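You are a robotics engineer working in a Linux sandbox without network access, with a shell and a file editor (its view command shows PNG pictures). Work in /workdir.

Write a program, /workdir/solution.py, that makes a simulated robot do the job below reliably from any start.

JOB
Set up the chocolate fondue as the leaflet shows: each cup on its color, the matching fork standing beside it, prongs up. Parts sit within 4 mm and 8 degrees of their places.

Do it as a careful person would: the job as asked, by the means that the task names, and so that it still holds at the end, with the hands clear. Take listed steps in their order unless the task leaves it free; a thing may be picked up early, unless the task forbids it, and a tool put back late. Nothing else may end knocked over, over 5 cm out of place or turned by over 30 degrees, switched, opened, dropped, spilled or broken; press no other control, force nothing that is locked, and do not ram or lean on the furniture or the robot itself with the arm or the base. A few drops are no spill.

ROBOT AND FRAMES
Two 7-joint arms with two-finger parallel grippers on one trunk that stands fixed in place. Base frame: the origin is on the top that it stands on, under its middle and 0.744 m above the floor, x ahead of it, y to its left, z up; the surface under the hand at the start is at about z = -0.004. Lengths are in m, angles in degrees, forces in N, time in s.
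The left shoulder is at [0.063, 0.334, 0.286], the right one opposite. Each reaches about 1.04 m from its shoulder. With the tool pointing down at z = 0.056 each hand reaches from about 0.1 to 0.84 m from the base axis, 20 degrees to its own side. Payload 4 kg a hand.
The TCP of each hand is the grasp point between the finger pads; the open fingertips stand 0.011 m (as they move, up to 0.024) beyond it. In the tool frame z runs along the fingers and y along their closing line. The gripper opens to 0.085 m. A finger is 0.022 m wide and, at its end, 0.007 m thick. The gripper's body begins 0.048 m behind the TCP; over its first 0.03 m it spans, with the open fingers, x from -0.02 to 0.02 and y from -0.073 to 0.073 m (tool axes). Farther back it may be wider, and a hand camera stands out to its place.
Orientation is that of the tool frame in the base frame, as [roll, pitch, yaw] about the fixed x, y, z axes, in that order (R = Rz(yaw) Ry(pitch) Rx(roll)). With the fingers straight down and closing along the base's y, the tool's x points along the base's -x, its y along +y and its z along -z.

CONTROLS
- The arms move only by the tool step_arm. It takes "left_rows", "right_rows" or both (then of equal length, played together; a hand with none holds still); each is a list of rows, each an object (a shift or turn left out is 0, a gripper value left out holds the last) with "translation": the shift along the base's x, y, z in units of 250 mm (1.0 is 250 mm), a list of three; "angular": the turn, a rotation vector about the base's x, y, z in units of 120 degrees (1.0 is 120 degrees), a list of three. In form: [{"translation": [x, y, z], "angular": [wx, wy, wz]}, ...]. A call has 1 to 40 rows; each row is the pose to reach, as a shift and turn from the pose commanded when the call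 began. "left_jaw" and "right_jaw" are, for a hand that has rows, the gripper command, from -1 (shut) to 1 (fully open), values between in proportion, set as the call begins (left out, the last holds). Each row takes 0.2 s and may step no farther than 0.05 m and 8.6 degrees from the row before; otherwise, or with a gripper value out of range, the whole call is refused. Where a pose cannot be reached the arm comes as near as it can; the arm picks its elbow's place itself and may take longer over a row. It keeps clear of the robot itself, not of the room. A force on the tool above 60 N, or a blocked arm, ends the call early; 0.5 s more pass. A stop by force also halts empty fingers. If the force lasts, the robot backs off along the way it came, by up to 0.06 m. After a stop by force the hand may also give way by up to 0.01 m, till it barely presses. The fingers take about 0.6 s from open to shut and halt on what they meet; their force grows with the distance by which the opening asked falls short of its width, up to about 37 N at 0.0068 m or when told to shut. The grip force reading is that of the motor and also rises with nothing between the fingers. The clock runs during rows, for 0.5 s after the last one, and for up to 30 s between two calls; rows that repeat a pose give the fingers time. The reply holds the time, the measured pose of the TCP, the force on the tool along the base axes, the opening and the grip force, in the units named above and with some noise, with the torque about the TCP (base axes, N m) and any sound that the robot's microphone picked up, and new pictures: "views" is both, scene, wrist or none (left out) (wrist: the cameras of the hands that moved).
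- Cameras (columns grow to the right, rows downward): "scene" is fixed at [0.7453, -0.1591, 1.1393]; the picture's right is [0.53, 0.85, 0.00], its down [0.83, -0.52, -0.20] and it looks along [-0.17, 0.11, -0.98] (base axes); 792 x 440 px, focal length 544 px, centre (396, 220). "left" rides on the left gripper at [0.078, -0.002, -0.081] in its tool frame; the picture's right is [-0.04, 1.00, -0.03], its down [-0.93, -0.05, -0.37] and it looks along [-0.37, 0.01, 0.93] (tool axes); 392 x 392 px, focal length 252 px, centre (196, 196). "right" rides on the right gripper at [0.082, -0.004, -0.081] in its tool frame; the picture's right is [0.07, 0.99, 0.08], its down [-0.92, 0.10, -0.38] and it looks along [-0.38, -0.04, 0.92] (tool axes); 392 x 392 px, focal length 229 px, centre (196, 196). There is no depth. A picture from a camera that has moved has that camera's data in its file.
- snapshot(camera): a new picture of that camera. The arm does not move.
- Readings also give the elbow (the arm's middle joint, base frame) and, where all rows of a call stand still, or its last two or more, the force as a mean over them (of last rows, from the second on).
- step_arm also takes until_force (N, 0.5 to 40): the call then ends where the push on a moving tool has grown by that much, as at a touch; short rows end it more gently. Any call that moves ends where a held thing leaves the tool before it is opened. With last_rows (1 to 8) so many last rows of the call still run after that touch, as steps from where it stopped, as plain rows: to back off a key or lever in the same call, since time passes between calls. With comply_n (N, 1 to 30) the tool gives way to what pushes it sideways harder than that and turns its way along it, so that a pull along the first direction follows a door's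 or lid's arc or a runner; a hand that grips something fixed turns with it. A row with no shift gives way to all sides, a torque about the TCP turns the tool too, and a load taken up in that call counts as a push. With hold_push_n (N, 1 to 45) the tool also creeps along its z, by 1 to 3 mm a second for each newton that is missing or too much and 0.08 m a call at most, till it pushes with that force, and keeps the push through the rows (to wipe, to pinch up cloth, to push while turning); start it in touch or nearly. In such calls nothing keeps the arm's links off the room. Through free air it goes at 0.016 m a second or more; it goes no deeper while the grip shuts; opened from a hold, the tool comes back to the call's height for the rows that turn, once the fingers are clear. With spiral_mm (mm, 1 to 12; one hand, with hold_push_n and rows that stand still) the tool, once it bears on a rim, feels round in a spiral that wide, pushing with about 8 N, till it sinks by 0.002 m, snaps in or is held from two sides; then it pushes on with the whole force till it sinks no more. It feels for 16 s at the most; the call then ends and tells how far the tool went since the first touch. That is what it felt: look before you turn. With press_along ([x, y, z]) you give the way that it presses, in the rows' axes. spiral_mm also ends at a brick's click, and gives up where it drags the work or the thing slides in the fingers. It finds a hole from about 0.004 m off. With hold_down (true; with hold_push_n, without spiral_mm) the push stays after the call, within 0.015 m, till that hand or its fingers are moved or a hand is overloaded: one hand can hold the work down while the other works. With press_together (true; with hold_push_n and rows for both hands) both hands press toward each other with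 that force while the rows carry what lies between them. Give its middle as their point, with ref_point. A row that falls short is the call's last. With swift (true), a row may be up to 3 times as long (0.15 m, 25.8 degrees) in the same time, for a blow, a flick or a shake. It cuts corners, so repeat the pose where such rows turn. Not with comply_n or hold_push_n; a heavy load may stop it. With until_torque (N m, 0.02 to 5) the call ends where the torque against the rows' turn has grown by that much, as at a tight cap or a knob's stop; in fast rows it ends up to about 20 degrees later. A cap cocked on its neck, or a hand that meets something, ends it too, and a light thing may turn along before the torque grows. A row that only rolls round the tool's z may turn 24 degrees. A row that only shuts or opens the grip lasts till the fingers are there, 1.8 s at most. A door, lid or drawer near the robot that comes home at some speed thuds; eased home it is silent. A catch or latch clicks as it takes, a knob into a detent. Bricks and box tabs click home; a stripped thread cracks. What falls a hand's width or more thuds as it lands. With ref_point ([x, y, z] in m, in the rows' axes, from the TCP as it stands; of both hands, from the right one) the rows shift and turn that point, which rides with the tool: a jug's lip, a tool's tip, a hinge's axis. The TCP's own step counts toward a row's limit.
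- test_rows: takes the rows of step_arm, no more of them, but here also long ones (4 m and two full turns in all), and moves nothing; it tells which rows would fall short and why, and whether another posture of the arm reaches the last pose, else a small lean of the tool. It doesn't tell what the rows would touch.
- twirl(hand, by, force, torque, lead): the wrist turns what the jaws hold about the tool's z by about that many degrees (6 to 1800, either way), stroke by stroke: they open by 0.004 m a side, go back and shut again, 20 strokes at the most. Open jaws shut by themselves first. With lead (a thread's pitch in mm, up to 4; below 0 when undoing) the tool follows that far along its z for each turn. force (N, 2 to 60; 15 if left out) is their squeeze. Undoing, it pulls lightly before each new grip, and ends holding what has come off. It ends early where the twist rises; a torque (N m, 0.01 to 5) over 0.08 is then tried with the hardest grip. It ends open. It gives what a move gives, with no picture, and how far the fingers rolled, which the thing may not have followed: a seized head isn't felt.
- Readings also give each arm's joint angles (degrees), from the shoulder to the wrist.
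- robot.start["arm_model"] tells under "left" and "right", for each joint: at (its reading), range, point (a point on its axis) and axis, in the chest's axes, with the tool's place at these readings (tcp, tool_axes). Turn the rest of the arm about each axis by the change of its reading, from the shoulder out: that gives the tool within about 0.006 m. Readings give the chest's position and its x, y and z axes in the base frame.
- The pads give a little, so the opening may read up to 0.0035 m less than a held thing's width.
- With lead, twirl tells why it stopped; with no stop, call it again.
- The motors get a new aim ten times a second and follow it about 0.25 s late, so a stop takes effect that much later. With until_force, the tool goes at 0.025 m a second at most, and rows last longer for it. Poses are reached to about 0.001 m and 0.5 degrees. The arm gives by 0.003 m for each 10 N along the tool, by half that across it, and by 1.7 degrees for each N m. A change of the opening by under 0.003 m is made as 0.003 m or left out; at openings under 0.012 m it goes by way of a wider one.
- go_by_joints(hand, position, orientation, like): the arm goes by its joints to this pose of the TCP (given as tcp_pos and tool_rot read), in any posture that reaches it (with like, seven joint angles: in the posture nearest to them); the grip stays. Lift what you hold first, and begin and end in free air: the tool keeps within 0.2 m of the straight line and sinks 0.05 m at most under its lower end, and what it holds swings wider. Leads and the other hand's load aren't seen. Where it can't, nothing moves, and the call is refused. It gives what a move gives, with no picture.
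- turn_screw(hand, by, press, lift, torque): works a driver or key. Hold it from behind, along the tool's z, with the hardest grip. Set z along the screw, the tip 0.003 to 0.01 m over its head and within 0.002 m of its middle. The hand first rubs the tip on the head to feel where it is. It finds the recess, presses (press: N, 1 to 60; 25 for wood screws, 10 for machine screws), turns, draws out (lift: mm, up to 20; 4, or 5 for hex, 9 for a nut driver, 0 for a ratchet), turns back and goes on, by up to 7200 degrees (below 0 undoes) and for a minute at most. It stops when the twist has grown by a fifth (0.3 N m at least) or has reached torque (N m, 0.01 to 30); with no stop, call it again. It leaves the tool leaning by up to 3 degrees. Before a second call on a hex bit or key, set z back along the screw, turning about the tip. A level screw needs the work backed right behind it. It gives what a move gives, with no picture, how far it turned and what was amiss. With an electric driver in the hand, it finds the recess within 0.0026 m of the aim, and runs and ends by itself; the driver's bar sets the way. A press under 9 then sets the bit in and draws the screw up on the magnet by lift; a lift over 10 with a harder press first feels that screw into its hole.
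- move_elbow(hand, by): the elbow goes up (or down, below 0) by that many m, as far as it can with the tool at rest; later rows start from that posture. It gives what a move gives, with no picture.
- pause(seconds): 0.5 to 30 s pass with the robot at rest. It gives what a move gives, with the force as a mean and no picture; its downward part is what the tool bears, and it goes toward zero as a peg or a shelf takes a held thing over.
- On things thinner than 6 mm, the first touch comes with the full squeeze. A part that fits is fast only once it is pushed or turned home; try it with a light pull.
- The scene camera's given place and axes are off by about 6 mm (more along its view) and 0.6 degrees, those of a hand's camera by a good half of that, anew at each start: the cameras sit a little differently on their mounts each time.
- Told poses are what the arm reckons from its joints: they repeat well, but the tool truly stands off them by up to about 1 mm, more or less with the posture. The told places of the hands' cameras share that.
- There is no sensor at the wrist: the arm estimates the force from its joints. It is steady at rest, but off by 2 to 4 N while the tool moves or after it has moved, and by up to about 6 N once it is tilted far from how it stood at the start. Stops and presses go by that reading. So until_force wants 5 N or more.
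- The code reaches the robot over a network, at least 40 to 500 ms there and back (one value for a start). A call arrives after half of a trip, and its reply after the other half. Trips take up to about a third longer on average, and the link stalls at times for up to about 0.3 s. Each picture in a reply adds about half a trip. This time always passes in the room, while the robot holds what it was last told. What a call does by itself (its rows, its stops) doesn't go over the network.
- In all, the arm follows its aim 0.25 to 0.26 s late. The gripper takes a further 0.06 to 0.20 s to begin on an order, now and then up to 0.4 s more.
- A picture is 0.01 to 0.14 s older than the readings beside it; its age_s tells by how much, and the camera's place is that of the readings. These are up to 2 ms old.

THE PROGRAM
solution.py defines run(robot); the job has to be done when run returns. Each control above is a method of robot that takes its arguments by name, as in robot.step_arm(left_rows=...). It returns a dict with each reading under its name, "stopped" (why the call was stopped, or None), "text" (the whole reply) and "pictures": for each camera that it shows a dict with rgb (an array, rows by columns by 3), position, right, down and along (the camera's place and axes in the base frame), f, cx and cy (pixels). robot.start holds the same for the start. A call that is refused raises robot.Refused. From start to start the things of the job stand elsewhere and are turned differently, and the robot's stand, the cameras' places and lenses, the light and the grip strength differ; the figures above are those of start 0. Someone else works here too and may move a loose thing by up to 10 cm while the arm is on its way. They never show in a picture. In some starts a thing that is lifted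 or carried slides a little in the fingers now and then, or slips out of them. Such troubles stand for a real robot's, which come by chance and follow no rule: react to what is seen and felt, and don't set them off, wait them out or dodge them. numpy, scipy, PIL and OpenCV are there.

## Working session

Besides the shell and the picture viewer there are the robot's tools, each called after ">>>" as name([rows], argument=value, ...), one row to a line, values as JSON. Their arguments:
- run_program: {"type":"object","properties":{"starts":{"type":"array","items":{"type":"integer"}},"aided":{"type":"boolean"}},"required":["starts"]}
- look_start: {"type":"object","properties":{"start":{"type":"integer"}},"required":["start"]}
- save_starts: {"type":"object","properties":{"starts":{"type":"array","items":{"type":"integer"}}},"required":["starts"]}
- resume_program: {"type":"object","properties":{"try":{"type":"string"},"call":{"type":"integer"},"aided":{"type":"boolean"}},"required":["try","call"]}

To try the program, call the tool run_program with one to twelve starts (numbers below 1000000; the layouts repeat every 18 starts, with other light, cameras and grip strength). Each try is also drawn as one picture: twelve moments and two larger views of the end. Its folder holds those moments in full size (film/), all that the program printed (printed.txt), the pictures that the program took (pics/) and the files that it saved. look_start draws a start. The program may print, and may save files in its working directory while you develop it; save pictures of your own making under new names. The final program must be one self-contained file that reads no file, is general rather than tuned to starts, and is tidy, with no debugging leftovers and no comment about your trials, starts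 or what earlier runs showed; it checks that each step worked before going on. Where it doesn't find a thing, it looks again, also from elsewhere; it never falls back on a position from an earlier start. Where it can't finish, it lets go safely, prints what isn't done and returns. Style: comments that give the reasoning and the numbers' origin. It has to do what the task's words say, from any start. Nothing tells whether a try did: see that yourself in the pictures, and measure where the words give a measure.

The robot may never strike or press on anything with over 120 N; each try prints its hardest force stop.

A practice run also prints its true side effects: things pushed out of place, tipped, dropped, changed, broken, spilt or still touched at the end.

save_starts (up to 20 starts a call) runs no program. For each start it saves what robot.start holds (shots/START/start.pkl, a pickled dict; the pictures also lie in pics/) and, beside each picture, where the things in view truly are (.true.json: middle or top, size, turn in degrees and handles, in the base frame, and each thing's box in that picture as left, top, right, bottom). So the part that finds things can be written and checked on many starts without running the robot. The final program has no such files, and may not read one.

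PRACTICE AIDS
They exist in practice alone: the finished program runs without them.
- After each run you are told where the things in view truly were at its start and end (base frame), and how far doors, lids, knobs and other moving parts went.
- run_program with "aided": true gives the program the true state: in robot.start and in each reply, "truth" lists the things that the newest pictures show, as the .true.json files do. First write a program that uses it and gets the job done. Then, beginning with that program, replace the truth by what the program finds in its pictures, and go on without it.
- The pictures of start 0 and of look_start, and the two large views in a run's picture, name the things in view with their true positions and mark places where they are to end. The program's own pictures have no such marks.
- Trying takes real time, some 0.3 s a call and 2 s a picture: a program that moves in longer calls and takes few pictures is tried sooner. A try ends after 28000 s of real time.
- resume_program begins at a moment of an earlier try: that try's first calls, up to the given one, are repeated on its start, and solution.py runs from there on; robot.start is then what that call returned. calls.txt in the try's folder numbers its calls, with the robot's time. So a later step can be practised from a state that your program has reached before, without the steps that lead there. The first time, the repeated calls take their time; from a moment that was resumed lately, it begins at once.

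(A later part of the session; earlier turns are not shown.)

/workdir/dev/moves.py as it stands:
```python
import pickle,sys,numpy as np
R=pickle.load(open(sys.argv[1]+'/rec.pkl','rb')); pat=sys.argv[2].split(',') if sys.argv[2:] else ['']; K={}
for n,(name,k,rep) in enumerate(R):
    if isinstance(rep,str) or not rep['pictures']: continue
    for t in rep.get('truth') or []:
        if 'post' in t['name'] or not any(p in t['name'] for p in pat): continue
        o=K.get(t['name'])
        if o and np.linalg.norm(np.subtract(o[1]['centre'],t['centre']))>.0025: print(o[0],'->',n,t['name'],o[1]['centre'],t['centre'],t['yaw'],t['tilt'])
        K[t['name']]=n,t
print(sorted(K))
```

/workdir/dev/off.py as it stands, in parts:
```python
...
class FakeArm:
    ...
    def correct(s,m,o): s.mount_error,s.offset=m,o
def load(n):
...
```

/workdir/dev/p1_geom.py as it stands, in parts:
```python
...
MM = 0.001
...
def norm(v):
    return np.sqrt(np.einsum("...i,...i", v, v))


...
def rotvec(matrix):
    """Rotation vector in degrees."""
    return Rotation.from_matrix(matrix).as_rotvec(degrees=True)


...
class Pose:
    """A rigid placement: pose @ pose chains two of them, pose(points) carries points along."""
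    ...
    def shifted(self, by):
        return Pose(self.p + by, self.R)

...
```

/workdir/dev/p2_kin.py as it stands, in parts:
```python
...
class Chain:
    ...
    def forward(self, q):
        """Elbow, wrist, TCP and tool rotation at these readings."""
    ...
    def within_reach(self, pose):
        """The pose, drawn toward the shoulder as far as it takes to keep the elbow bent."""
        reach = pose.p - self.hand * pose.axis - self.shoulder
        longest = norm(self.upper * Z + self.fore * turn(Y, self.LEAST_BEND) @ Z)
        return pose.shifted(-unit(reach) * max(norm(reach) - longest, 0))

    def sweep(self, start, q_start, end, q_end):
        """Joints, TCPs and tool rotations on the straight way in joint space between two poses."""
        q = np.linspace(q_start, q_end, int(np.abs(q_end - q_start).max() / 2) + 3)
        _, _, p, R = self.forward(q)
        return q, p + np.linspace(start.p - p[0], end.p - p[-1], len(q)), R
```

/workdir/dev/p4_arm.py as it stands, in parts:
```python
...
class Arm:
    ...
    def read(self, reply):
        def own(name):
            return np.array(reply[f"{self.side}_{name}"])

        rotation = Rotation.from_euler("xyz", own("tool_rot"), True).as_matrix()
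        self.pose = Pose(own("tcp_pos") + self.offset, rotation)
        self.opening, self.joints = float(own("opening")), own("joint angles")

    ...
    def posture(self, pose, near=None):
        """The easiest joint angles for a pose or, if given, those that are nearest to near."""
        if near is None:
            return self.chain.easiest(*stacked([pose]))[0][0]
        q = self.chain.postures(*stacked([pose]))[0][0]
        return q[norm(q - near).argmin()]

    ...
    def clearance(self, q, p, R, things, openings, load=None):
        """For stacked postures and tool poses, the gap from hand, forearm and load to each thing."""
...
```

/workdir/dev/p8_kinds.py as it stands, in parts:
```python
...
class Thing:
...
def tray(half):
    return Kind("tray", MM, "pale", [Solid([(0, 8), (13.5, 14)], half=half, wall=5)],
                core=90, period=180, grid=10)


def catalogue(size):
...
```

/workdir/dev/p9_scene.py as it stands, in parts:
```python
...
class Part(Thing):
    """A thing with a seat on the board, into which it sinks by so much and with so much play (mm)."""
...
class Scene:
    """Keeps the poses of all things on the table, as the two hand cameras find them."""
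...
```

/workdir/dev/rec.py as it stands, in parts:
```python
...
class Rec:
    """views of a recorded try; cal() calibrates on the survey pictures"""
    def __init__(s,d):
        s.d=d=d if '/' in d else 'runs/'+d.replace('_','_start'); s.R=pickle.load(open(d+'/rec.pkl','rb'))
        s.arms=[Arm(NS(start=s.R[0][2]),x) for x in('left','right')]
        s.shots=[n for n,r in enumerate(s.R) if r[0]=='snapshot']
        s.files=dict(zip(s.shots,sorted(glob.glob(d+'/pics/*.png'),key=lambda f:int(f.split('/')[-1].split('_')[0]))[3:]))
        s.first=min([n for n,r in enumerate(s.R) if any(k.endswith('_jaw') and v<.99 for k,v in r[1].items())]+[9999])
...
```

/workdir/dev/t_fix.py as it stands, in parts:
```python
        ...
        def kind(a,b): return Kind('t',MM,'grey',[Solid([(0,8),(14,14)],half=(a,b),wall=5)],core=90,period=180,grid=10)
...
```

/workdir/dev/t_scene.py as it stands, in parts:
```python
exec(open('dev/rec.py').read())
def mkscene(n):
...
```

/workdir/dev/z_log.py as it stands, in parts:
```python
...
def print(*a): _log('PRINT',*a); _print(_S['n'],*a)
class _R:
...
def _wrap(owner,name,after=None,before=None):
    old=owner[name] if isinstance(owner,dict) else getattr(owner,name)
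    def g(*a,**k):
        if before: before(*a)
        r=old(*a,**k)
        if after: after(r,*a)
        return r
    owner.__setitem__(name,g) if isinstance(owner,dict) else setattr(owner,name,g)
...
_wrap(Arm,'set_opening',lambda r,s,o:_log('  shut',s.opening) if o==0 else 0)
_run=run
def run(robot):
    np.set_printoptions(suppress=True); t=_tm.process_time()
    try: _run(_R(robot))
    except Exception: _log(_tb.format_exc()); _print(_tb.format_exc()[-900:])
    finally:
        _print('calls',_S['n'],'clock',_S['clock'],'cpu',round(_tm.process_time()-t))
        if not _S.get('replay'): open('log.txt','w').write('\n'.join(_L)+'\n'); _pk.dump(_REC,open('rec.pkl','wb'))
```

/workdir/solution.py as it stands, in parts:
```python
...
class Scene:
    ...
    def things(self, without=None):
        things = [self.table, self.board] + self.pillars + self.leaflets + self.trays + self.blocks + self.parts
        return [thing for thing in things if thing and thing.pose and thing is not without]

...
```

```bash
cd /workdir && grep -n -A14 "TAKE tea" runs/015_start40/log.txt | cut -c1-150; for s in 37 38 39 40 42 43; do python3 - <<E
import pickle
R=pickle.load(open('runs/015_start$s/rec.pkl','rb')); o=[]
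for n,(name,k,rep) in enumerate(R):
    for s in('left','right'):
        if k.get(s+'_jaw')==-1: o.append(f"{s[0]}{rep[s+'_opening']*1000:.1f}/{rep[s+'_grip_force']:.0f}")
print($s,' '.join(o))
E
done; sed -n '/TAKE post/,$p' runs/015_start43/log.txt | tail -n +40 | head -22 | cut -c1-200; python3 dev/moves.py runs/015_start42 | head -60
```

```text
171: 162   335 TAKE tea light left [0.595 0.231 0.005] tilt 0
172- 165   341   fit take 0.76 v1 [-0.1  0.2 -0. ] [ 0.   0.  -0.3]
173- 165   341     tea light err[0.7 0.6 0.2] tilt 0/0 yaw -0/-54
174- 167   346   feel left 0.5 [-0.  -0.7]
175- 168   348   shut 0.0305
176- 169   349   took 0.0297
177- 172   355   fit check_grip 0.42 v1 [-0.6  0.1 -0.1] [-0.   0.1 -0. ]
178- 172   355   fit check_grip 0.51 v1 [-5.9 -0.   9.6] [-0. -6. -0.]
179- 172   355     grip 0.0297 err[0.  0.1 0.5] tilt 0/0 yaw -100/-154
180- 172   355   fit fit_board 0.85 v1 [ 0.1  0.  -0.1] [0. 0. 0.]
181- 174   359   feel left 4.4 [ 0.6 -0.3]
182- 177   362   fit inspect 0.74 v1 [ 2.   0.8 -0.1] [-1.  -0.1 -0. ]
183- 177   362     tea light err[1.9 1.1 0.4] tilt 1/0 yaw -100/-154
184- 177   362   inspect tea light True 0.67
185- 177   362 TAKE post left [0.635 0.329 0.037] tilt 0
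37 l48.3/39 r48.0/38 l46.7/38 r47.4/39 l46.7/39 r46.4/40 l42.9/39 l33.9/37 l11.2/39 l11.2/39 l11.2/39 l11.2/39 l19.2/39 r6.7/38 l11.2/39 r11.2/39 l1.9/32 l1.9/32
38 l47.6/44 r49.3/44 l47.3/43 r48.1/43 l49.3/43 r47.3/44 l43.2/44 l36.0/44 l11.6/44 l11.6/44 l11.6/44 l11.6/44 l20.0/44 l3.5/41 r11.6/44 r11.3/43 r11.6/44 r11.6/44 r11.6/44 l2.0/37
39 l47.5/25 r46.8/25 l48.0/25 r47.5/24 l48.5/25 r48.5/25 l42.5/25 l34.8/24 l11.3/26 l11.3/24 l11.3/25 l11.3/25 l19.2/25 l6.7/25 r11.3/25 r11.3/24 r11.3/25 r11.3/25
40 l45.9/45 r46.8/44 l45.6/44 r47.3/45 l46.5/45 r47.6/44 l42.0/44 l30.5/45 l10.9/45 l10.9/45 l11.2/45 l10.9/44 l19.3/45 l6.4/45 r10.9/45 r10.9/45 r10.9/45 r10.9/45 r11.2/44 l2.0/38 l2.0/38
42 l47.5/28 r47.5/28 l47.9/28 r46.7/28 l47.5/28 r46.4/28 l42.6/28 r35.0/28 l11.0/28 l10.6/27 l11.0/28 l11.0/28 l19.4/28 l6.8/28 r11.0/28 r11.0/28 r11.0/28 r11.0/28
43 l47.6/35 r46.9/35 l45.6/35 r45.9/35 l47.3/35 r46.2/35 l42.5/35 l33.7/34 l11.2/35 l10.9/35 l10.9/35 l10.9/34
 225   405   shut 0.0109
 226   406   took 0.0109
 229   410   fit check_grip 0.46 v1 [ 0.1 -0.   0.1] [0. 0. 0.]
 229   410   fit check_grip 0.57 v1 [ 1.5 -0.   3.1] [ 0.   1.7 -0. ]
 229   410     grip 0.0109 err[-3.5  3.8  0.5] tilt 0/0 yaw -49/75
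 229   410   fit fit_board 0.74 v1 [0.2 0.1 0.2] [0. 0. 0.]
 231   414   feel left 19.9 [ 0.5 -0. ]
 234   416   fit check_grip 0.45 v1 [0. 0. 0.] [-0.  0.  0.]
 234   416   fit check_grip 0.60 v1 [4.7 0.  7.7] [-0.  -2.7 -0. ]
 234   416     grip 0.0109 err[-3.3  3.7  1.6] tilt 0/1 yaw -49/75
 234   416   fit fit_board 0.75 v1 [0.1 0.3 0.1] [ 0.  0. -0.]
 236   419   feel left 20.0 [ 0.5 -0.1]
 239   422   feel left 19.8 [-0.4  0.1]
 242   426   feel left 20.0 [ 0.7 -0.3]
 245   429   feel left 19.6 [-0.   0.3]
 248   432   feel left 19.9 [-0.4 -0.4]
 251   435   feel left 19.8 [ 0.1 -0.2]
 254   439   feel left 19.9 [-0.  -0.1]
 257   441   fit check_grip 0.55 v1 [ 0.2 -0.   0.1] [0.  0.2 0. ]
 257   441   fit check_grip 0.58 v1 [-3.9 -0.  -0.9] [ 0.   4.3 -0. ]
 257   441     grip 0.0109 err[-2.4  3.1  0.7] tilt 0/5 yaw -49/75
 257   441   fit fit_board 0.76 v1 [-0.   0.2  0.2] [ 0.  0. -0.]
51 -> 55 red dipping cup [0.634, 0.244, 0.012] [0.601, 0.223, 0.012] 130.0 0
83 -> 90 red dipping cup [0.601, 0.223, 0.012] [0.627, -0.16, 0.085] 152.0 0
90 -> 95 red dipping cup [0.627, -0.16, 0.085] [0.629, -0.16, 0.025] 152.0 0
100 -> 107 orange dipping cup [0.633, -0.417, 0.012] [0.635, -0.101, 0.086] 111.0 0
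107 -> 112 orange dipping cup [0.635, -0.101, 0.086] [0.636, -0.101, 0.025] 111.0 0
116 -> 122 yellow dipping cup [0.642, 0.313, 0.012] [0.643, -0.042, 0.086] 88.0 0
122 -> 127 yellow dipping cup [0.643, -0.042, 0.086] [0.644, -0.041, 0.025] 88.0 0
153 -> 160 green dipping cup [0.637, -0.483, 0.012] [0.421, -0.134, 0.085] -89.0 0
160 -> 165 green dipping cup [0.421, -0.134, 0.085] [0.42, -0.135, 0.025] -88.0 0
200 -> 206 candle holder [0.543, 0.17, 0.003] [0.531, -0.088, 0.076] 45.0 0
206 -> 211 candle holder [0.531, -0.088, 0.076] [0.533, -0.088, 0.016] 45.0 0
215 -> 222 tea light [0.427, 0.08, -0.001] [0.533, -0.089, 0.085] -15.0 0
222 -> 227 tea light [0.533, -0.089, 0.085] [0.532, -0.087, 0.024] -15.0 0
325 -> 332 pot rest [0.436, 0.353, 0.006] [0.533, -0.089, 0.132] 83.0 0
332 -> 337 pot rest [0.533, -0.089, 0.132] [0.533, -0.088, 0.072] 83.0 0
340 -> 346 fondue pot [0.441, 0.236, 0.024] [0.533, -0.066, 0.156] 173.0 2
346 -> 351 fondue pot [0.533, -0.066, 0.156] [0.535, -0.065, 0.097] 174.0 0
356 -> 364 yellow fondue fork [0.458, -0.49, 0.001] [0.458, -0.492, 0.06] -94.0 90
364 -> 374 yellow fondue fork [0.458, -0.492, 0.06] [0.459, -0.491, 0.001] -94.0 90
398 -> 405 yellow fondue fork [0.459, -0.491, 0.001] [0.689, -0.044, 0.146] -172.0 10
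433 -> 478 yellow fondue fork [0.689, -0.044, 0.146] [0.458, -0.491, 0.056] -95.0 104
478 -> 487 yellow fondue fork [0.458, -0.491, 0.056] [0.458, -0.491, 0.001] -95.0 90
510 -> 518 yellow fondue fork [0.458, -0.491, 0.001] [0.458, -0.491, 0.061] -95.0 90
518 -> 528 yellow fondue fork [0.458, -0.491, 0.061] [0.458, -0.491, 0.001] -95.0 90
551 -> 558 fondue board [0.532, -0.088, 0.003] [0.571, -0.036, 0.003] -173.0 0
551 -> 558 candle holder [0.533, -0.088, 0.016] [0.571, -0.037, 0.016] 59.0 0
551 -> 558 tea light [0.532, -0.087, 0.024] [0.57, -0.038, 0.024] 0.0 0
551 -> 558 pot rest [0.533, -0.088, 0.072] [0.571, -0.036, 0.072] 97.0 0
551 -> 558 fondue pot [0.535, -0.065, 0.097] [0.564, -0.018, 0.099] -117.0 18
551 -> 558 red dipping cup [0.629, -0.16, 0.025] [0.683, -0.083, 0.025] 165.0 0
551 -> 558 orange dipping cup [0.636, -0.101, 0.025] [0.675, -0.024, 0.025] 125.0 0
551 -> 558 yellow dipping cup [0.644, -0.041, 0.025] [0.668, 0.035, 0.025] 102.0 0
551 -> 558 yellow fondue fork [0.458, -0.491, 0.001] [0.688, -0.043, 0.146] -174.0 13
551 -> 558 green dipping cup [0.42, -0.135, 0.025] [0.474, -0.11, 0.025] -74.0 0
558 -> 561 yellow fondue fork [0.688, -0.043, 0.146] [0.53, -0.085, 0.243] -143.0 61
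561 -> 563 yellow fondue fork [0.53, -0.085, 0.243] [0.434, -0.138, 0.214] -62.0 89
563 -> 565 yellow fondue fork [0.434, -0.138, 0.214] [0.533, -0.091, 0.243] 17.0 61
565 -> 569 yellow fondue fork [0.533, -0.091, 0.243] [0.713, 0.045, 0.147] -174.0 13
574 -> 601 yellow fondue fork [0.713, 0.044, 0.148] [0.713, 0.047, 0.148] -173.0 16
601 -> 662 yellow fondue fork [0.713, 0.047, 0.148] [0.703, 0.125, 0.01] -172.0 101
['candle holder', 'fondue board', 'fondue pot', 'green dipping cup', 'orange dipping cup', 'orange fondue fork', 'pot rest', 'red dipping cup', 'red fondue fork', 'tea light', 'yellow dipping cup', 'yellow fondue fork']
```

```bash
cd /workdir && cat > dev/calls.py <<'E'
import pickle,sys,numpy as np
np.set_printoptions(suppress=True,linewidth=200)
R=pickle.load(open('runs/'+sys.argv[1].replace('_','_start')+'/rec.pkl','rb'))
for rg in sys.argv[2:]:
  a,b=map(int,rg.split('-'))
  for n in range(a,min(b+1,len(R))):
    name,k,rep=R[n]; s=k.get('hand') or k.get('camera') or ('left' if 'left_rows' in k else 'right')
    if name=='snapshot': print(n,'snap',s); continue
    ex=f"like{np.round(k['like']).astype(int)} to{np.round(k['position'],3)}" if 'like' in k else f"r{len(k.get(s+'_rows',[]))}"+(' feel' if 'until_force' in k else '')+(f" jaw{k[s+'_jaw']:.2f}" if s+'_jaw' in k else '')
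    if isinstance(rep,str): print(n,s[0],ex,'REFUSED',rep[:60]); continue
    print(n,s[0],f"{rep['clock']:.0f}s",ex,'>',np.round(rep[s+'_tcp_pos'],3),np.round(rep[s+'_joint angles']).astype(int),'F',np.round(rep[s+'_contact_force']).astype(int),f"o{rep[s+'_opening']*1000:.1f}",(rep['stopped'] or '')[-70:] if 'until_force' not in k else '')
E
python3 dev/calls.py 015_42 365-368 400-405 519-522 553-558; grep -n -E "TAKE|SET_DOWN|PRINT" runs/015_start42/log.txt | tail -16
```

```text
365 r 672s r2 > [ 0.472 -0.493  0.043] [-30  39   3 138  32 -32  -6] F [ 3  1 -2] o11.0 
366 r 675s r14 feel > [ 0.473 -0.493  0.023] [-28  43   4 138  30 -36  -4] F [ 2 -2 -1] o11.0 
367 r 676s r1 jaw-0.55 > [ 0.473 -0.493  0.023] [-28  43   4 138  30 -36  -4] F [ 2 -2 -2] o19.4 
368 r 677s r3 > [ 0.472 -0.494  0.083] [-33  31  -2 137  36 -23 -11] F [ 3 -1 -2] o19.4 
400 r 745s r18 feel > [ 0.473 -0.493  0.023] [-28  43   6 138  32 -37  -5] F [ 1 -2 -3] o19.4 
401 r 746s r1 jaw-1.00 > [ 0.473 -0.493  0.022] [-28  43   6 138  32 -37  -5] F [ 1 -2 -3] o11.0 
402 r 747s r2 > [ 0.473 -0.493  0.052] [-30  37   3 138  34 -30  -8] F [ 3  0 -5] o11.0 
403 r 748s r2 > [ 0.473 -0.493  0.128] [-45  24 -16 134  51 -12 -25] F [ 2 -2 -4] o11.0 
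404 r 755s like[  1  67   0  51 -57  80 -63] to[ 0.693 -0.069  0.132] > [ 0.692 -0.07   0.131] [  0  67  -2  51 -55  80 -63] F [ 3 -2 -1] o11.0 
405 snap right
519 r 914s r1 > [ 0.472 -0.493  0.042] [-29  39   4 138  34 -32  -7] F [ 2 -2 -2] o11.0 
520 r 917s r13 feel > [ 0.472 -0.493  0.022] [-28  43   5 138  31 -36  -5] F [ 0 -1 -2] o11.0 
521 r 918s r1 jaw-0.55 > [ 0.472 -0.493  0.022] [-28  43   5 138  31 -36  -5] F [ 0 -1 -2] o19.4 
522 r 919s r3 > [ 0.472 -0.493  0.083] [-33  31  -1 137  38 -23 -12] F [ 2 -1 -2] o19.4 
553 r 980s r17 feel > [ 0.472 -0.494  0.023] [-29  43   4 138  30 -36  -4] F [ 1 -2 -3] o19.4 
554 r 981s r1 jaw-1.00 > [ 0.472 -0.494  0.023] [-29  43   4 138  30 -36  -4] F [ 1 -3 -3] o11.0 
555 r 982s r2 > [ 0.472 -0.494  0.053] [-31  37   2 138  33 -30  -7] F [ 2 -2 -5] o11.0 
556 r 983s r2 > [ 0.472 -0.494  0.128] [-46  24 -17 134  49 -11 -23] F [ 1 -2 -2] o11.0 
557 r 991s like[  1  67   0  51 -57  80 -63] to[ 0.692 -0.07   0.132] > [ 0.692 -0.069  0.132] [  0  67  -2  50 -54  80 -64] F [ 1 -1  0] o11.0 
558 snap right
386: 306   575 TAKE post left [0.579 0.341 0.034] tilt 0
400: 322   599 TAKE rest left [0.437 0.352 0.006] tilt 0
414: 337   625 TAKE pot left [0.463 0.227 0.024] tilt 0
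430: 351   648 TAKE yellow fork right [ 0.506 -0.496  0.   ] tilt 34
438: 362   669 SET_DOWN [ 0.545 -0.5    0.   ]
443: 368   677 PRINT yellow fork: it found no way there; nothing moved
478: 394   715 TAKE yellow fork right [ 0.506 -0.496  0.   ] tilt 34
518: 473   831 SET_DOWN [ 0.545 -0.5    0.   ]
523: 482   848 PRINT yellow fork: it does not go in
558: 507   882 TAKE yellow fork right [ 0.507 -0.496  0.   ] tilt 34
566: 516   911 SET_DOWN [ 0.545 -0.5    0.   ]
571: 522   919 PRINT yellow fork: it found no way there; nothing moved
606: 548   954 TAKE yellow fork right [ 0.505 -0.497  0.   ] tilt 34
673: 654  1121 SET_DOWN [ 0.545 -0.5    0.   ]
676: 658  1129 PRINT yellow fork: it does not go in
677: 658  1129 PRINT not done: yellow fork
```

View /workdir/runs/015_start42/film.png

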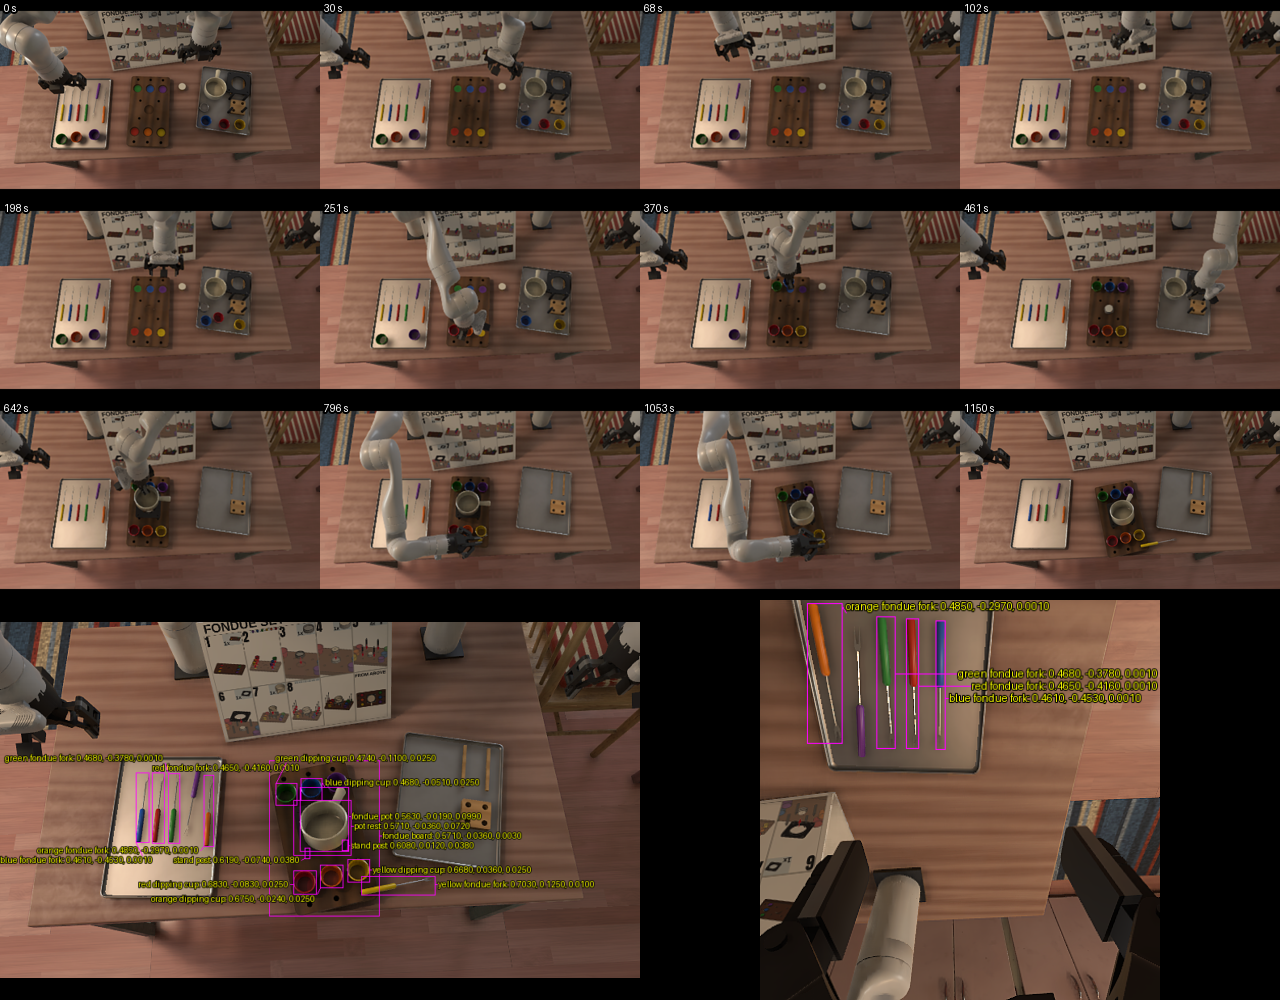

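```bash
cd /workdir && cat > /tmp/t.py <<'E'
exec(open('dev/off.py').read())
rows=[]
for d in sorted(glob.glob('runs/015_*')):
    R=pickle.load(open(d+'/rec.pkl','rb')); A={s:Arm(NS(start=R[0][2]),s) for s in('left','right')}; last=R[0][2]; pn='start'
    for n,(name,k,rep) in enumerate(R):
        if name=='go_by_joints':
            s=k['hand']; a=A[s]; q0=np.array(last[s+'_joint angles']); ref=isinstance(rep,str)
            q1=np.array(k['like'] if ref else rep[s+'_joint angles']); q=np.linspace(q0,q1,40); e,w,p,Rm=a.chain.forward(q); b=p-np.linspace(p[0],p[-1],40)
            rows.append((d[-2:],n,np.abs(q1-q0).max(),-1 if ref else rep['clock']-last['clock'],norm(np.diff(p,axis=0)).sum(),norm(b).max(),p[:,2].min()-min(p[0,2],p[-1,2]),np.abs(q1-k['like']).max(),pn,sum(norm(rotvec(x@y.T)) for x,y in zip(Rm,Rm[1:])),q0[5],q1[5],last[s+'_opening']))
        if not isinstance(rep,str) and 'left_tcp_pos' in rep: last=rep
        pn=name
ok=[r for r in rows if r[8]=='step_arm' and r[3]>0]
import numpy as np
Xm=np.array([[1,max(r[2]/43,r[4]/.25,r[9]/43)] for r in ok]); y=np.array([r[3] for r in ok]); c=np.linalg.lstsq(Xm,y,rcond=None)[0]; res=y-Xm@c; print(c,res.std(),len(ok))
f=lambda r:f"{r[0]} {r[1]} dq{r[2]:.0f} t{r[3]:.1f} len{r[4]:.2f} bul{r[5]:.2f} sink{r[6]:.3f} off{r[7]:.0f} rot{r[9]:.0f} q6 {r[10]:.0f}>{r[11]:.0f} o{r[12]}"
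for r,e in zip(ok,res):
    if abs(e)>.9: print(f(r),round(e,1))
print('refused/off'); 
for r in rows:
    if r[3]<0 or r[7]>15: print(f(r))
print('cross')
for r in rows:
    if r[10]*r[11]<0: print(f(r))
E
python3 /tmp/t.py;  python3 dev/calls.py 015_42 359-363
```

```text
[0.88717169 1.40013923] 0.7825423526244528 278
37 109 dq61 t3.5 len0.64 bul0.09 sink0.000 off0 rot102 q6 68>57 o0.0474 -1.0
37 124 dq55 t3.6 len0.24 bul0.02 sink0.000 off0 rot28 q6 43>40 o0.0467 0.9
37 139 dq40 t2.5 len0.45 bul0.04 sink0.000 off2 rot13 q6 67>70 o0.0464 -0.9
37 147 dq68 t3.9 len0.74 bul0.13 sink0.000 off3 rot27 q6 70>81 o0.064 -1.1
37 162 dq86 t5.2 len0.35 bul0.04 sink0.000 off1 rot42 q6 46>39 o0.0506 1.5
37 169 dq87 t5.2 len0.35 bul0.04 sink0.000 off0 rot42 q6 38>48 o0.0339 1.5
37 231 dq75 t4.5 len0.43 bul0.05 sink0.000 off2 rot29 q6 53>47 o0.0275 1.2
37 307 dq105 t9.7 len0.60 bul0.08 sink-0.038 off2 rot190 q6 -3>51 o0.0112 2.6
37 322 dq46 t2.9 len0.47 bul0.06 sink0.000 off1 rot101 q6 49>64 o0.025 -1.3
37 348 dq76 t4.6 len0.49 bul0.07 sink0.000 off3 rot16 q6 59>81 o0.0851 1.0
37 350 dq54 t3.6 len0.12 bul0.00 sink0.000 off2 rot42 q6 81>50 o0.0851 0.9
38 77 dq63 t3.9 len0.29 bul0.02 sink0.000 off0 rot33 q6 59>48 o0.0493 1.0
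38 137 dq59 t3.3 len0.60 bul0.08 sink0.000 off0 rot55 q6 60>61 o0.0481 -0.9
38 175 dq62 t3.6 len0.70 bul0.12 sink0.000 off2 rot10 q6 73>80 o0.0653 -1.2
38 213 dq56 t3.3 len0.52 bul0.06 sink0.000 off1 rot109 q6 64>62 o0.0116 -1.1
38 277 dq56 t3.2 len0.48 bul0.07 sink0.000 off0 rot102 q6 42>62 o0.02 -1.0
38 291 dq145 t8.1 len0.30 bul0.02 sink0.000 off3 rot182 q6 42>60 o0.0035 1.3
38 299 dq56 t3.5 len0.48 bul0.06 sink0.000 off1 rot109 q6 58>81 o0.0261 -0.9
38 318 dq87 t5.2 len0.57 bul0.11 sink-0.014 off2 rot181 q6 58>54 o0.0252 -1.6
39 61 dq74 t5.0 len0.54 bul0.06 sink0.000 off0 rot24 q6 60>68 o0.0475 1.1
39 78 dq63 t4.4 len0.25 bul0.02 sink0.000 off0 rot36 q6 52>44 o0.0468 1.4
39 166 dq63 t4.3 len0.37 bul0.03 sink0.000 off1 rot24 q6 58>49 o0.0504 1.3
39 188 dq71 t4.9 len0.46 bul0.06 sink0.000 off2 rot24 q6 52>66 o0.0113 1.4
39 274 dq98 t6.1 len0.29 bul0.02 sink0.000 off1 rot130 q6 63>49 o0.0257 1.0
39 280 dq130 t7.6 len0.28 bul0.02 sink0.000 off2 rot161 q6 44>65 o0.0067 1.5
39 316 dq60 t3.8 len0.27 bul0.02 sink-0.000 off2 rot44 q6 118>71 o0.0113 1.0
39 343 dq38 t3.1 len0.02 bul0.01 sink-0.005 off1 rot30 q6 46>84 o0.0252 1.0
40 69 dq68 t4.0 len0.74 bul0.14 sink0.000 off3 rot56 q6 72>81 o0.0636 -1.0
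40 92 dq40 t2.9 len0.52 bul0.06 sink0.000 off1 rot55 q6 44>67 o0.0456 -0.9
40 147 dq50 t3.2 len0.62 bul0.10 sink0.000 off3 rot4 q6 77>81 o0.0633 -1.2
40 155 dq56 t3.8 len0.26 bul0.02 sink0.000 off0 rot33 q6 54>70 o0.042 1.1
40 164 dq56 t4.6 len0.31 bul0.03 sink0.000 off1 rot85 q6 70>53 o0.0496 0.9
40 250 dq138 t7.9 len0.42 bul0.05 sink0.000 off3 rot182 q6 47>71 o0.0193 1.1
40 258 dq130 t7.5 len0.28 bul0.02 sink0.000 off1 rot157 q6 71>49 o0.0252 1.5
40 264 dq130 t7.5 len0.30 bul0.03 sink0.000 off0 rot156 q6 44>75 o0.0064 1.5
40 280 dq56 t3.7 len0.18 bul0.03 sink-0.001 off1 rot57 q6 93>82 o0.0109 1.0
40 299 dq134 t9.3 len0.52 bul0.10 sink0.000 off4 rot134 q6 57>-18 o0.0109 4.0
40 312 dq90 t5.5 len0.24 bul0.07 sink0.000 off1 rot38 q6 -100>-10 o0.0249 1.7
40 338 dq94 t5.6 len0.43 bul0.08 sink0.000 off2 rot182 q6 60>20 o0.0255 -1.2
40 352 dq85 t5.3 len0.03 bul0.01 sink-0.003 off1 rot96 q6 47>68 o0.0249 1.3
40 377 dq124 t7.2 len0.38 bul0.07 sink0.000 off1 rot238 q6 54>20 o0.0249 -1.4
40 383 dq17 t2.4 len0.03 bul0.00 sink0.000 off1 rot0 q6 23>21 o0.0109 1.0
40 391 dq85 t5.1 len0.02 bul0.01 sink-0.003 off2 rot96 q6 46>68 o0.0249 1.1
40 416 dq90 t5.4 len0.41 bul0.08 sink0.000 off1 rot201 q6 54>21 o0.0249 -2.0
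40 422 dq17 t2.4 len0.03 bul0.00 sink0.000 off1 rot1 q6 22>21 o0.0109 1.0
42 4 dq173 t9.4 len0.14 bul0.02 sink-0.007 off2 rot180 q6 93>81 o0.0851 2.6
42 89 dq68 t4.2 len0.40 bul0.04 sink0.000 off1 rot23 q6 42>67 o0.0475 1.1
42 97 dq31 t2.1 len0.42 bul0.04 sink0.000 off0 rot20 q6 67>74 o0.0631 -1.1
42 114 dq40 t2.7 len0.50 bul0.07 sink0.000 off2 rot68 q6 66>81 o0.0638 -1.0
42 140 dq76 t4.6 len0.49 bul0.07 sink0.000 off2 rot16 q6 60>80 o0.0851 0.9
42 213 dq60 t3.4 len0.66 bul0.11 sink0.000 off2 rot37 q6 67>81 o0.0589 -1.2
42 250 dq61 t3.6 len0.72 bul0.13 sink0.000 off2 rot37 q6 84>81 o0.027 -1.3
42 300 dq65 t3.7 len0.68 bul0.12 sink0.000 off2 rot37 q6 70>80 o0.027 -1.0
42 308 dq51 t3.4 len0.39 bul0.04 sink0.000 off1 rot106 q6 56>81 o0.0851 -0.9
42 404 dq106 t7.4 len0.62 bul0.19 sink-0.083 off1 rot127 q6 -12>80 o0.011 2.4
42 485 dq75 t4.6 len0.32 bul0.12 sink0.000 off1 rot58 q6 6>81 o0.0194 1.3
42 509 dq78 t4.7 len0.51 bul0.12 sink0.000 off2 rot67 q6 55>-23 o0.0186 1.0
42 557 dq103 t7.5 len0.62 bul0.19 sink-0.081 off2 rot125 q6 -11>80 o0.011 2.5
43 61 dq81 t4.9 len0.52 bul0.07 sink0.000 off1 rot26 q6 49>67 o0.0476 1.1
43 69 dq33 t2.3 len0.44 bul0.04 sink0.000 off0 rot26 q6 66>74 o0.0639 -1.1
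43 101 dq54 t3.3 len0.66 bul0.11 sink0.000 off2 rot64 q6 78>81 o0.0632 -1.3
43 299 dq76 t4.7 len0.50 bul0.07 sink0.000 off1 rot16 q6 60>81 o0.0853 1.0
refused/off
42 362 dq108 t-1.0 len0.61 bul0.19 sink-0.080 off0 rot126 q6 -7>81 o0.011
42 516 dq103 t-1.0 len0.62 bul0.19 sink-0.082 off0 rot126 q6 -11>81 o0.011
42 655 dq134 t-1.0 len0.65 bul0.14 sink-0.001 off0 rot132 q6 76>-9 o0.011
cross
37 300 dq60 t4.0 len0.13 bul0.02 sink-0.001 off1 rot25 q6 20>-41 o0.0259
37 307 dq105 t9.7 len0.60 bul0.08 sink-0.038 off2 rot190 q6 -3>51 o0.0112
40 299 dq134 t9.3 len0.52 bul0.10 sink0.000 off4 rot134 q6 57>-18 o0.0109
40 313 dq45 t3.2 len0.24 bul0.02 sink-0.005 off1 rot28 q6 -10>35 o0.0249
42 355 dq52 t3.4 len0.14 bul0.03 sink0.000 off1 rot25 q6 29>-23 o0.0186
42 362 dq108 t-1.0 len0.61 bul0.19 sink-0.080 off0 rot126 q6 -7>81 o0.011
42 397 dq41 t2.8 len0.22 bul0.03 sink0.000 off0 rot11 q6 17>-24 o0.0194
42 404 dq106 t7.4 len0.62 bul0.19 sink-0.083 off1 rot127 q6 -12>80 o0.011
42 509 dq78 t4.7 len0.51 bul0.12 sink0.000 off2 rot67 q6 55>-23 o0.0186
42 516 dq103 t-1.0 len0.62 bul0.19 sink-0.082 off0 rot126 q6 -11>81 o0.011
42 550 dq78 t4.7 len0.55 bul0.12 sink0.000 off2 rot31 q6 55>-23 o0.0194
42 557 dq103 t7.5 len0.62 bul0.19 sink-0.081 off2 rot125 q6 -11>80 o0.011
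42 655 dq134 t-1.0 len0.65 bul0.14 sink-0.001 off0 rot132 q6 76>-9 o0.011
359 r 666s r1 jaw-1.00 > [ 0.472 -0.494  0.023] [-29  43   5 138  31 -36  -4] F [ 0 -1 -3] o11.0 
360 r 667s r2 > [ 0.472 -0.493  0.052] [-30  37   2 138  33 -30  -7] F [ 2 -2 -4] o11.0 
361 r 669s r3 > [ 0.473 -0.494  0.143] [-51  22 -24 133  52  -7 -27] F [ 2  0 -1] o11.0 
362 r like[  1  66   0  50 -56  81 -64] to[ 0.693 -0.07   0.142] REFUSED it found no way there; nothing moved
363 r 671s like[-32  31   0 137  38 -24 -13] to[ 0.472 -0.493  0.083] > [ 0.472 -0.494  0.082] [-33  31  -2 137  37 -23 -12] F [ 1 -1 -3] o11.0 
```

```bash
cd /workdir && cat > /tmp/hook.py <<'E'
_ST={}
def _state(sc,arm,goal,*a):
    P=lambda p:p and (p.p.copy(),p.R.copy())
    _ST[_S['n']]=dict(size=sc.kinds['board'].size,fx=[(f.kind.name,f.kind.solids[0].half[:2],*P(f.pose)) for f in sc.things() if not isinstance(f,Part)],
        parts=[(p.kind.name,P(p.pose),p.seat.p,p.sink,p.play,p.seated,P(p.origin)) for p in sc.parts],side=arm.side,goal=P(goal),
        arms=[(P(a.aim),a.joints,a.opening,a.load and (a.load.kind.name,P(a.load.pose)),a.mount_error,a.offset) for a in sc.arms])
_wrap(Scene,'travel',before=_state)
E
python3 - <<'E'
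s=open('/workdir/dev/z_log.py').read()
s=s.replace("_run=run\n",open('/tmp/hook.py').read()+"_run=run\n").replace("_pk.dump(_REC,open('rec.pkl','wb'))","_pk.dump(_REC,open('rec.pkl','wb')); _pk.dump(_ST,open('states.pkl','wb'))")
open('/workdir/dev/z_log.py','w').write(s)
E
cat > dev/replay.py <<'E'
import sys,pickle,glob,cv2
d='runs/'+sys.argv[1].replace('_','_start'); R=pickle.load(open(d+'/rec.pkl','rb'))
files=iter(sorted(glob.glob(d+'/pics/*.png'),key=lambda f:int(f.split('/')[-1].split('_')[0]))[3:])
class Robot:
    start=R[0][2]; n=0
    class Refused(Exception): pass
    def __getattr__(s,name):
        def f(**k):
            Robot.n+=1; nm,kk,rep=R[Robot.n]; assert nm==name,(Robot.n,nm,name)
            if isinstance(rep,str): raise s.Refused(rep)
            for c,p in rep['pictures'].items(): p['rgb']=cv2.imread(next(files))[...,::-1]
            return rep
        return f
G={}; exec(open(d+'/solution.py').read()+'\n'+open('/tmp/hook.py').read(),G); G['_S']['replay']=1; G['run'](Robot()); pickle.dump(G['_ST'],open(d+'/states.pkl','wb'))
E
export OMP_NUM_THREADS=1; (for s in 37 39 42; do python3 dev/replay.py 015_$s | tail -1; done & for s in 38 40 43; do python3 dev/replay.py 015_$s | tail -1; done; wait)
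```

```text
calls 423 clock 819.4 cpu 201
calls 429 clock 792.0 cpu 205
calls 363 clock 793.0 cpu 94
calls 455 clock 949.7 cpu 181
calls 669 clock 1150.2 cpu 271
Still running in the background as job /tmp/bash_jobs.1000/bdc1f85dcfe7 (pid 4469).
```

```bash
cd /workdir && cat > dev/st.py <<'E'
exec(open('dev/rec.py').read())
def state(run,n):
    """the scene as it was at the last travel begun at or before call n"""
    d='runs/'+run.replace('_','_start'); ST=pickle.load(open(d+'/states.pkl','rb')); s=ST[max(k for k in ST if k<=n)]
    r=Rec(run); sc=Scene(r.arms); size=s['size']; K=sc.kinds=catalogue(size); sc.leaflets=[]; sc.rec=r
    for nm,half,p,R in s['fx']:
        t=Thing(tray(half/MM) if nm=='tray' else K[nm],Pose(p,R))
        if nm=='table': sc.table=t
        elif nm=='board': sc.board=t
        elif nm!='pillar': getattr(sc,nm+'s').append(t)
    for nm,pose,seat,sink,play,seated,origin in s['parts']:
        P=Part(K[nm],seat/size,sink/size,play/MM); P.pose=pose and Pose(*pose); P.seated=seated; P.origin=origin and Pose(*origin); sc.parts.append(P)
    for a,(aim,j,o,load,me,off) in zip(sc.arms,s['arms']):
        a.correct(me,off); a.pose=a.aim=Pose(*aim); a.joints=j; a.opening=o; a.load=load and Thing(K[load[0]],Pose(*load[1]))
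    return sc,sc.arms[s['side']=='right'],Pose(*s['goal'])
E
cat > /tmp/t.py <<'E'
exec(open('dev/st.py').read())
for run,n in (('015_37',323),('015_38',336),('015_39',359),('015_40',304)):
    sc,self,goal=state(run,n); things=sc.things(); names=[t.kind.name for t in things]+['arm']
    o=[a for a in sc.arms if a is not self][0]
    print(run,self.side,self.aim.p.round(3),self.joints.round(),goal.p.round(3),self.posture(goal).round(),self.load and self.load.kind.name,'other',norm(o.pose.p-o.home.p).round(2))
    if norm(o.pose.p-o.home.p)>.02 and run!='015_37': self=o; goal=o.home
    def raised(pose, q, height):
        above = self.chain.within_reach(pose.shifted(Z * max(height - pose.p[2], 0)))
        return above, q + self.posture(above, q) - self.posture(pose, q)
    start, end = (self.aim, self.joints), (goal, self.posture(goal))
    for height in np.arange(min(self.aim.p[2], goal.p[2]), 0.46, 0.06):
        up, over = raised(*start, height), raised(*end, height)
        legs = [self.chain.sweep(*a, *b) for a, b in ((start, up), (up, over), (end, over))]
        G = [self.clearance(*leg, things, [self.opening], self.load) for leg in legs]
        print('  %.2f'%height,[(names[g.min(0).argmin()],round(g.min()*1000),round(g[0,g.min(0).argmin()]*1000)) for g in G],up[1].round(),over[1].round())
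E
python3 /tmp/t.py; for s in 37 38 39 40; do grep -E "TAKE.*fork|SET_DOWN|PRINT" runs/015_start$s/log.txt | head -7; done
```

```text
015_37 left [0.44  0.47  0.336] [-21.  13.  -1.  86.   0.  81.  20.] [ 0.552 -0.272  0.082] [  67.   68.   -0.   52.   60.   56. -104.] None other 0.69
  0.08 [('table', 318, 318), ('arm', -18, 935), ('arm', -18, -18)] [-21.  13.  -1.  86.   0.  81.  20.] [  67.   68.   -0.   52.   60.   56. -104.]
  0.14 [('table', 318, 318), ('arm', -31, 935), ('arm', -32, -18)] [-21.  13.  -1.  86.   0.  81.  20.] [ 67.  64.   0.  51.  57.  59. -98.]
  0.20 [('table', 318, 318), ('arm', -31, 935), ('arm', -34, -18)] [-21.  13.  -1.  86.   0.  81.  20.] [ 67.  60.   0.  48.  54.  63. -91.]
  0.26 [('table', 318, 318), ('arm', -31, 935), ('arm', -36, -18)] [-21.  13.  -1.  86.   0.  81.  20.] [ 67.  57.   0.  43.  51.  68. -84.]
  0.32 [('table', 318, 318), ('arm', -31, 935), ('arm', -41, -18)] [-21.  13.  -1.  86.   0.  81.  20.] [ 67.  56.   0.  35.  48.  74. -77.]
  0.38 [('table', 318, 318), ('arm', -28, 935), ('arm', -46, -18)] [-21.  13.  -1.  78.   0.  89.  20.] [ 67.  56.  -0.  24.  47.  81. -69.]
  0.44 [('table', 318, 318), ('arm', -11, 935), ('arm', -43, -18)] [-21.  13.  -1.  66.   0. 100.  20.] [ 67.  52.  -0.  24.  46.  84. -66.]
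015_38 right [ 0.441 -0.365  0.088] [ -5.  34.  -0. 106.   1.  50.   1.] [ 0.454 -0.366  0.087] [-4. 56. -0. 73.  1. 91.  1.] None other 0.0
  0.09 [('blue fork', 53, 53), ('blue fork', 47, 53), ('blue fork', 53, 53)] [ -5.  34.  -0. 106.   1.  50.   1.] [-4. 56. -0. 73.  1. 91.  1.]
  0.15 [('blue fork', 53, 53), ('blue fork', 107, 111), ('blue fork', 53, 53)] [ -5.  28.  -0. 102.   1.  60.   1.] [-4. 51. -0. 71.  1. 98.  1.]
  0.21 [('blue fork', 53, 53), ('blue fork', 168, 171), ('blue fork', 53, 53)] [-5. 23. -0. 97.  1. 70.  1.] [ -4.  47.  -0.  67.   1. 106.   1.]
  0.27 [('blue fork', 53, 53), ('table', 243, 245), ('blue fork', 53, 53)] [-5. 20. -0. 91.  1. 80.  1.] [ -4.  44.  -0.  62.   1. 114.   1.]
  0.33 [('blue fork', 53, 53), ('table', 304, 305), ('blue fork', 53, 53)] [-5. 18. -0. 82.  1. 90.  2.] [ -4.  42.  -0.  54.   1. 124.   1.]
  0.39 [('blue fork', 53, 53), ('table', 364, 365), ('blue fork', 53, 53)] [ -5.  17.  -0.  72.   1. 101.   2.] [ -4.  42.  -0.  43.   1. 135.   2.]
  0.45 [('blue fork', 53, 53), ('table', 425, 425), ('blue fork', 53, 53)] [ -5.  18.  -0.  60.   1. 112.   2.] [ -4.  45.  -0.  27.   2. 148.   2.]
015_39 right [0.401 0.058 0.142] [ -86.  -39. -136.  130.  -16.  -20.  -26.] [ 0.435 -0.395  0.089] [  19.   30.   41.  126.  -49.   29. -123.] None other 0.0
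  0.09 [('blue fork', 11, 11), ('blue fork', -7, 11), ('green fork', 53, 53)] [ -86.  -39. -136.  129.  -16.  -20.  -26.] [  19.   30.   41.  126.  -49.   29. -123.]
  0.15 [('blue fork', 11, 11), ('blue fork', -5, 11), ('green fork', 53, 53)] [ -86.  -40. -136.  129.  -18.  -19.  -24.] [  28.   23.   51.  122.  -35.   38. -137.]
  0.21 [('leaflet', -57, 55), ('leaflet', -57, -52), ('green fork', 53, 53)] [-133.  -32. -206.  126.  145.   89. -171.] [  39.   18.   63.  116.  -26.   49. -145.]
  0.27 [('table', -52, 120), ('pot', -22, 26), ('green fork', 53, 53)] [-210. -106. -236.  121.  -20.   28.  -23.] [  51.   15.   76.  109.  -22.   59. -149.]
  0.33 [('pot', -47, 54), ('board', -31, -15), ('green fork', 53, 53)] [-203. -102. -226.  115.   11.   36.  -50.] [  59.   14.   85.  100.  -18.   70. -153.]
  0.39 [('red cup', -41, 935), ('board', -46, -37), ('green fork', 53, 53)] [-197.  -99. -218.  107.   22.   46.  -57.] [  63.   12.   90.   91.  -17.   80. -155.]
  0.45 [('tray', -45, 935), ('board', -49, -37), ('green fork', 53, 53)] [-194.  -97. -213.   98.   27.   56.  -60.] [  59.   11.   87.   79.  -15.   91. -157.]
015_40 right [ 0.461 -0.459  0.055] [ -5.  33.  23. 131. -94.  18. -72.] [0.57  0.07  0.127] [ 44.  57. -24. 108. -58. -77.  26.] blue fork other 0.0
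  0.06 [('yellow fork', 31, 31), ('pot', -36, 935), ('blue cup', 25, 25)] [ -5.  33.  23. 131. -94.  18. -72.] [ 44.  57. -24. 108. -58. -77.  26.]
  0.12 [('yellow fork', 31, 31), ('pot', -22, 935), ('blue cup', 25, 25)] [  2.  24.  32. 128. -67.  20. -98.] [ 44.  57. -24. 108. -58. -77.  26.]
  0.18 [('yellow fork', 31, 31), ('pot', -9, 935), ('blue cup', 25, 25)] [  13.   18.   43.  123.  -48.   28. -117.] [ 29.  59. -49. 109. -54. -90.  42.]
  0.24 [('yellow fork', 31, 31), ('purple fork', 3, 935), ('blue cup', 25, 25)] [  25.   14.   57.  117.  -37.   37. -129.] [ 26.  53. -53. 108. -59. -88.  48.]
  0.30 [('yellow fork', 31, 31), ('purple fork', -8, 935), ('blue cup', 25, 25)] [  38.   25.   85.  109.  -47.   58. -119.] [  17.   59.  -77.  106.  -54. -102.   65.]
  0.36 [('yellow fork', 31, 31), ('purple fork', 35, 935), ('blue cup', 25, 25)] [  41.   23.   91.  100.  -41.   67. -126.] [  15.   54.  -82.  102.  -58. -100.   72.]
  0.42 [('yellow fork', 31, 31), ('arm', 150, 392), ('blue cup', 25, 25)] [  34.   32.  102.   90.  -51.   86. -119.] [105.  50.  87.  96. -21.  15. -31.]
 276   504 TAKE purple fork left [ 0.594 -0.231  0.003] tilt 40
 295   539 TAKE blue fork right [ 0.599 -0.348  0.003] tilt 45
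 319   586 TAKE green fork left [ 0.595 -0.27   0.003] tilt 50
 323   595 PRINT green fork: there is no clear way
 346   626 TAKE green fork left [ 0.596 -0.27   0.003] tilt 50
 348   659 PRINT green fork: there is no clear way
 371   688 TAKE green fork left [ 0.595 -0.27   0.003] tilt 50
  87   193 PRINT yellow cup: it is no longer where it was
 297   535 TAKE purple fork right [ 0.419 -0.251  0.006] tilt 34
 315   567 TAKE blue fork right [ 0.517 -0.369  0.006] tilt 10
 324   586 SET_DOWN [ 0.375 -0.361  0.006]
 331   601 TAKE blue fork right [ 0.416 -0.364  0.006] tilt 40
 338   612 SET_DOWN [ 0.559 -0.372  0.006]
 341   619 PRINT blue fork: there is no clear way
 292   619 TAKE purple fork right [ 0.46  -0.357  0.008] tilt 10
 300   645 SET_DOWN [ 0.322 -0.351  0.008]
 307   662 TAKE purple fork right [ 0.362 -0.353  0.007] tilt 40
 325   698 TAKE blue fork right [ 0.455 -0.472  0.008] tilt 10
 334   724 SET_DOWN [ 0.317 -0.466  0.008]
 341   740 TAKE blue fork right [ 0.357 -0.468  0.007] tilt 40
 358   779 TAKE green fork right [ 0.459 -0.396  0.008] tilt 10
 270   532 TAKE purple fork right [ 0.399 -0.339  0.003] tilt 28
 288   567 TAKE blue fork right [ 0.488 -0.461  0.003] tilt 20
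 308   615 TAKE green fork right [ 0.495 -0.388  0.003] tilt 20
 309   617 PRINT green fork: there is no clear way
 336   666 TAKE green fork right [ 0.495 -0.388  0.003] tilt 20
 343   700 SET_DOWN [ 0.534 -0.393  0.003]
 349   710 PRINT green fork: there is no clear way
```

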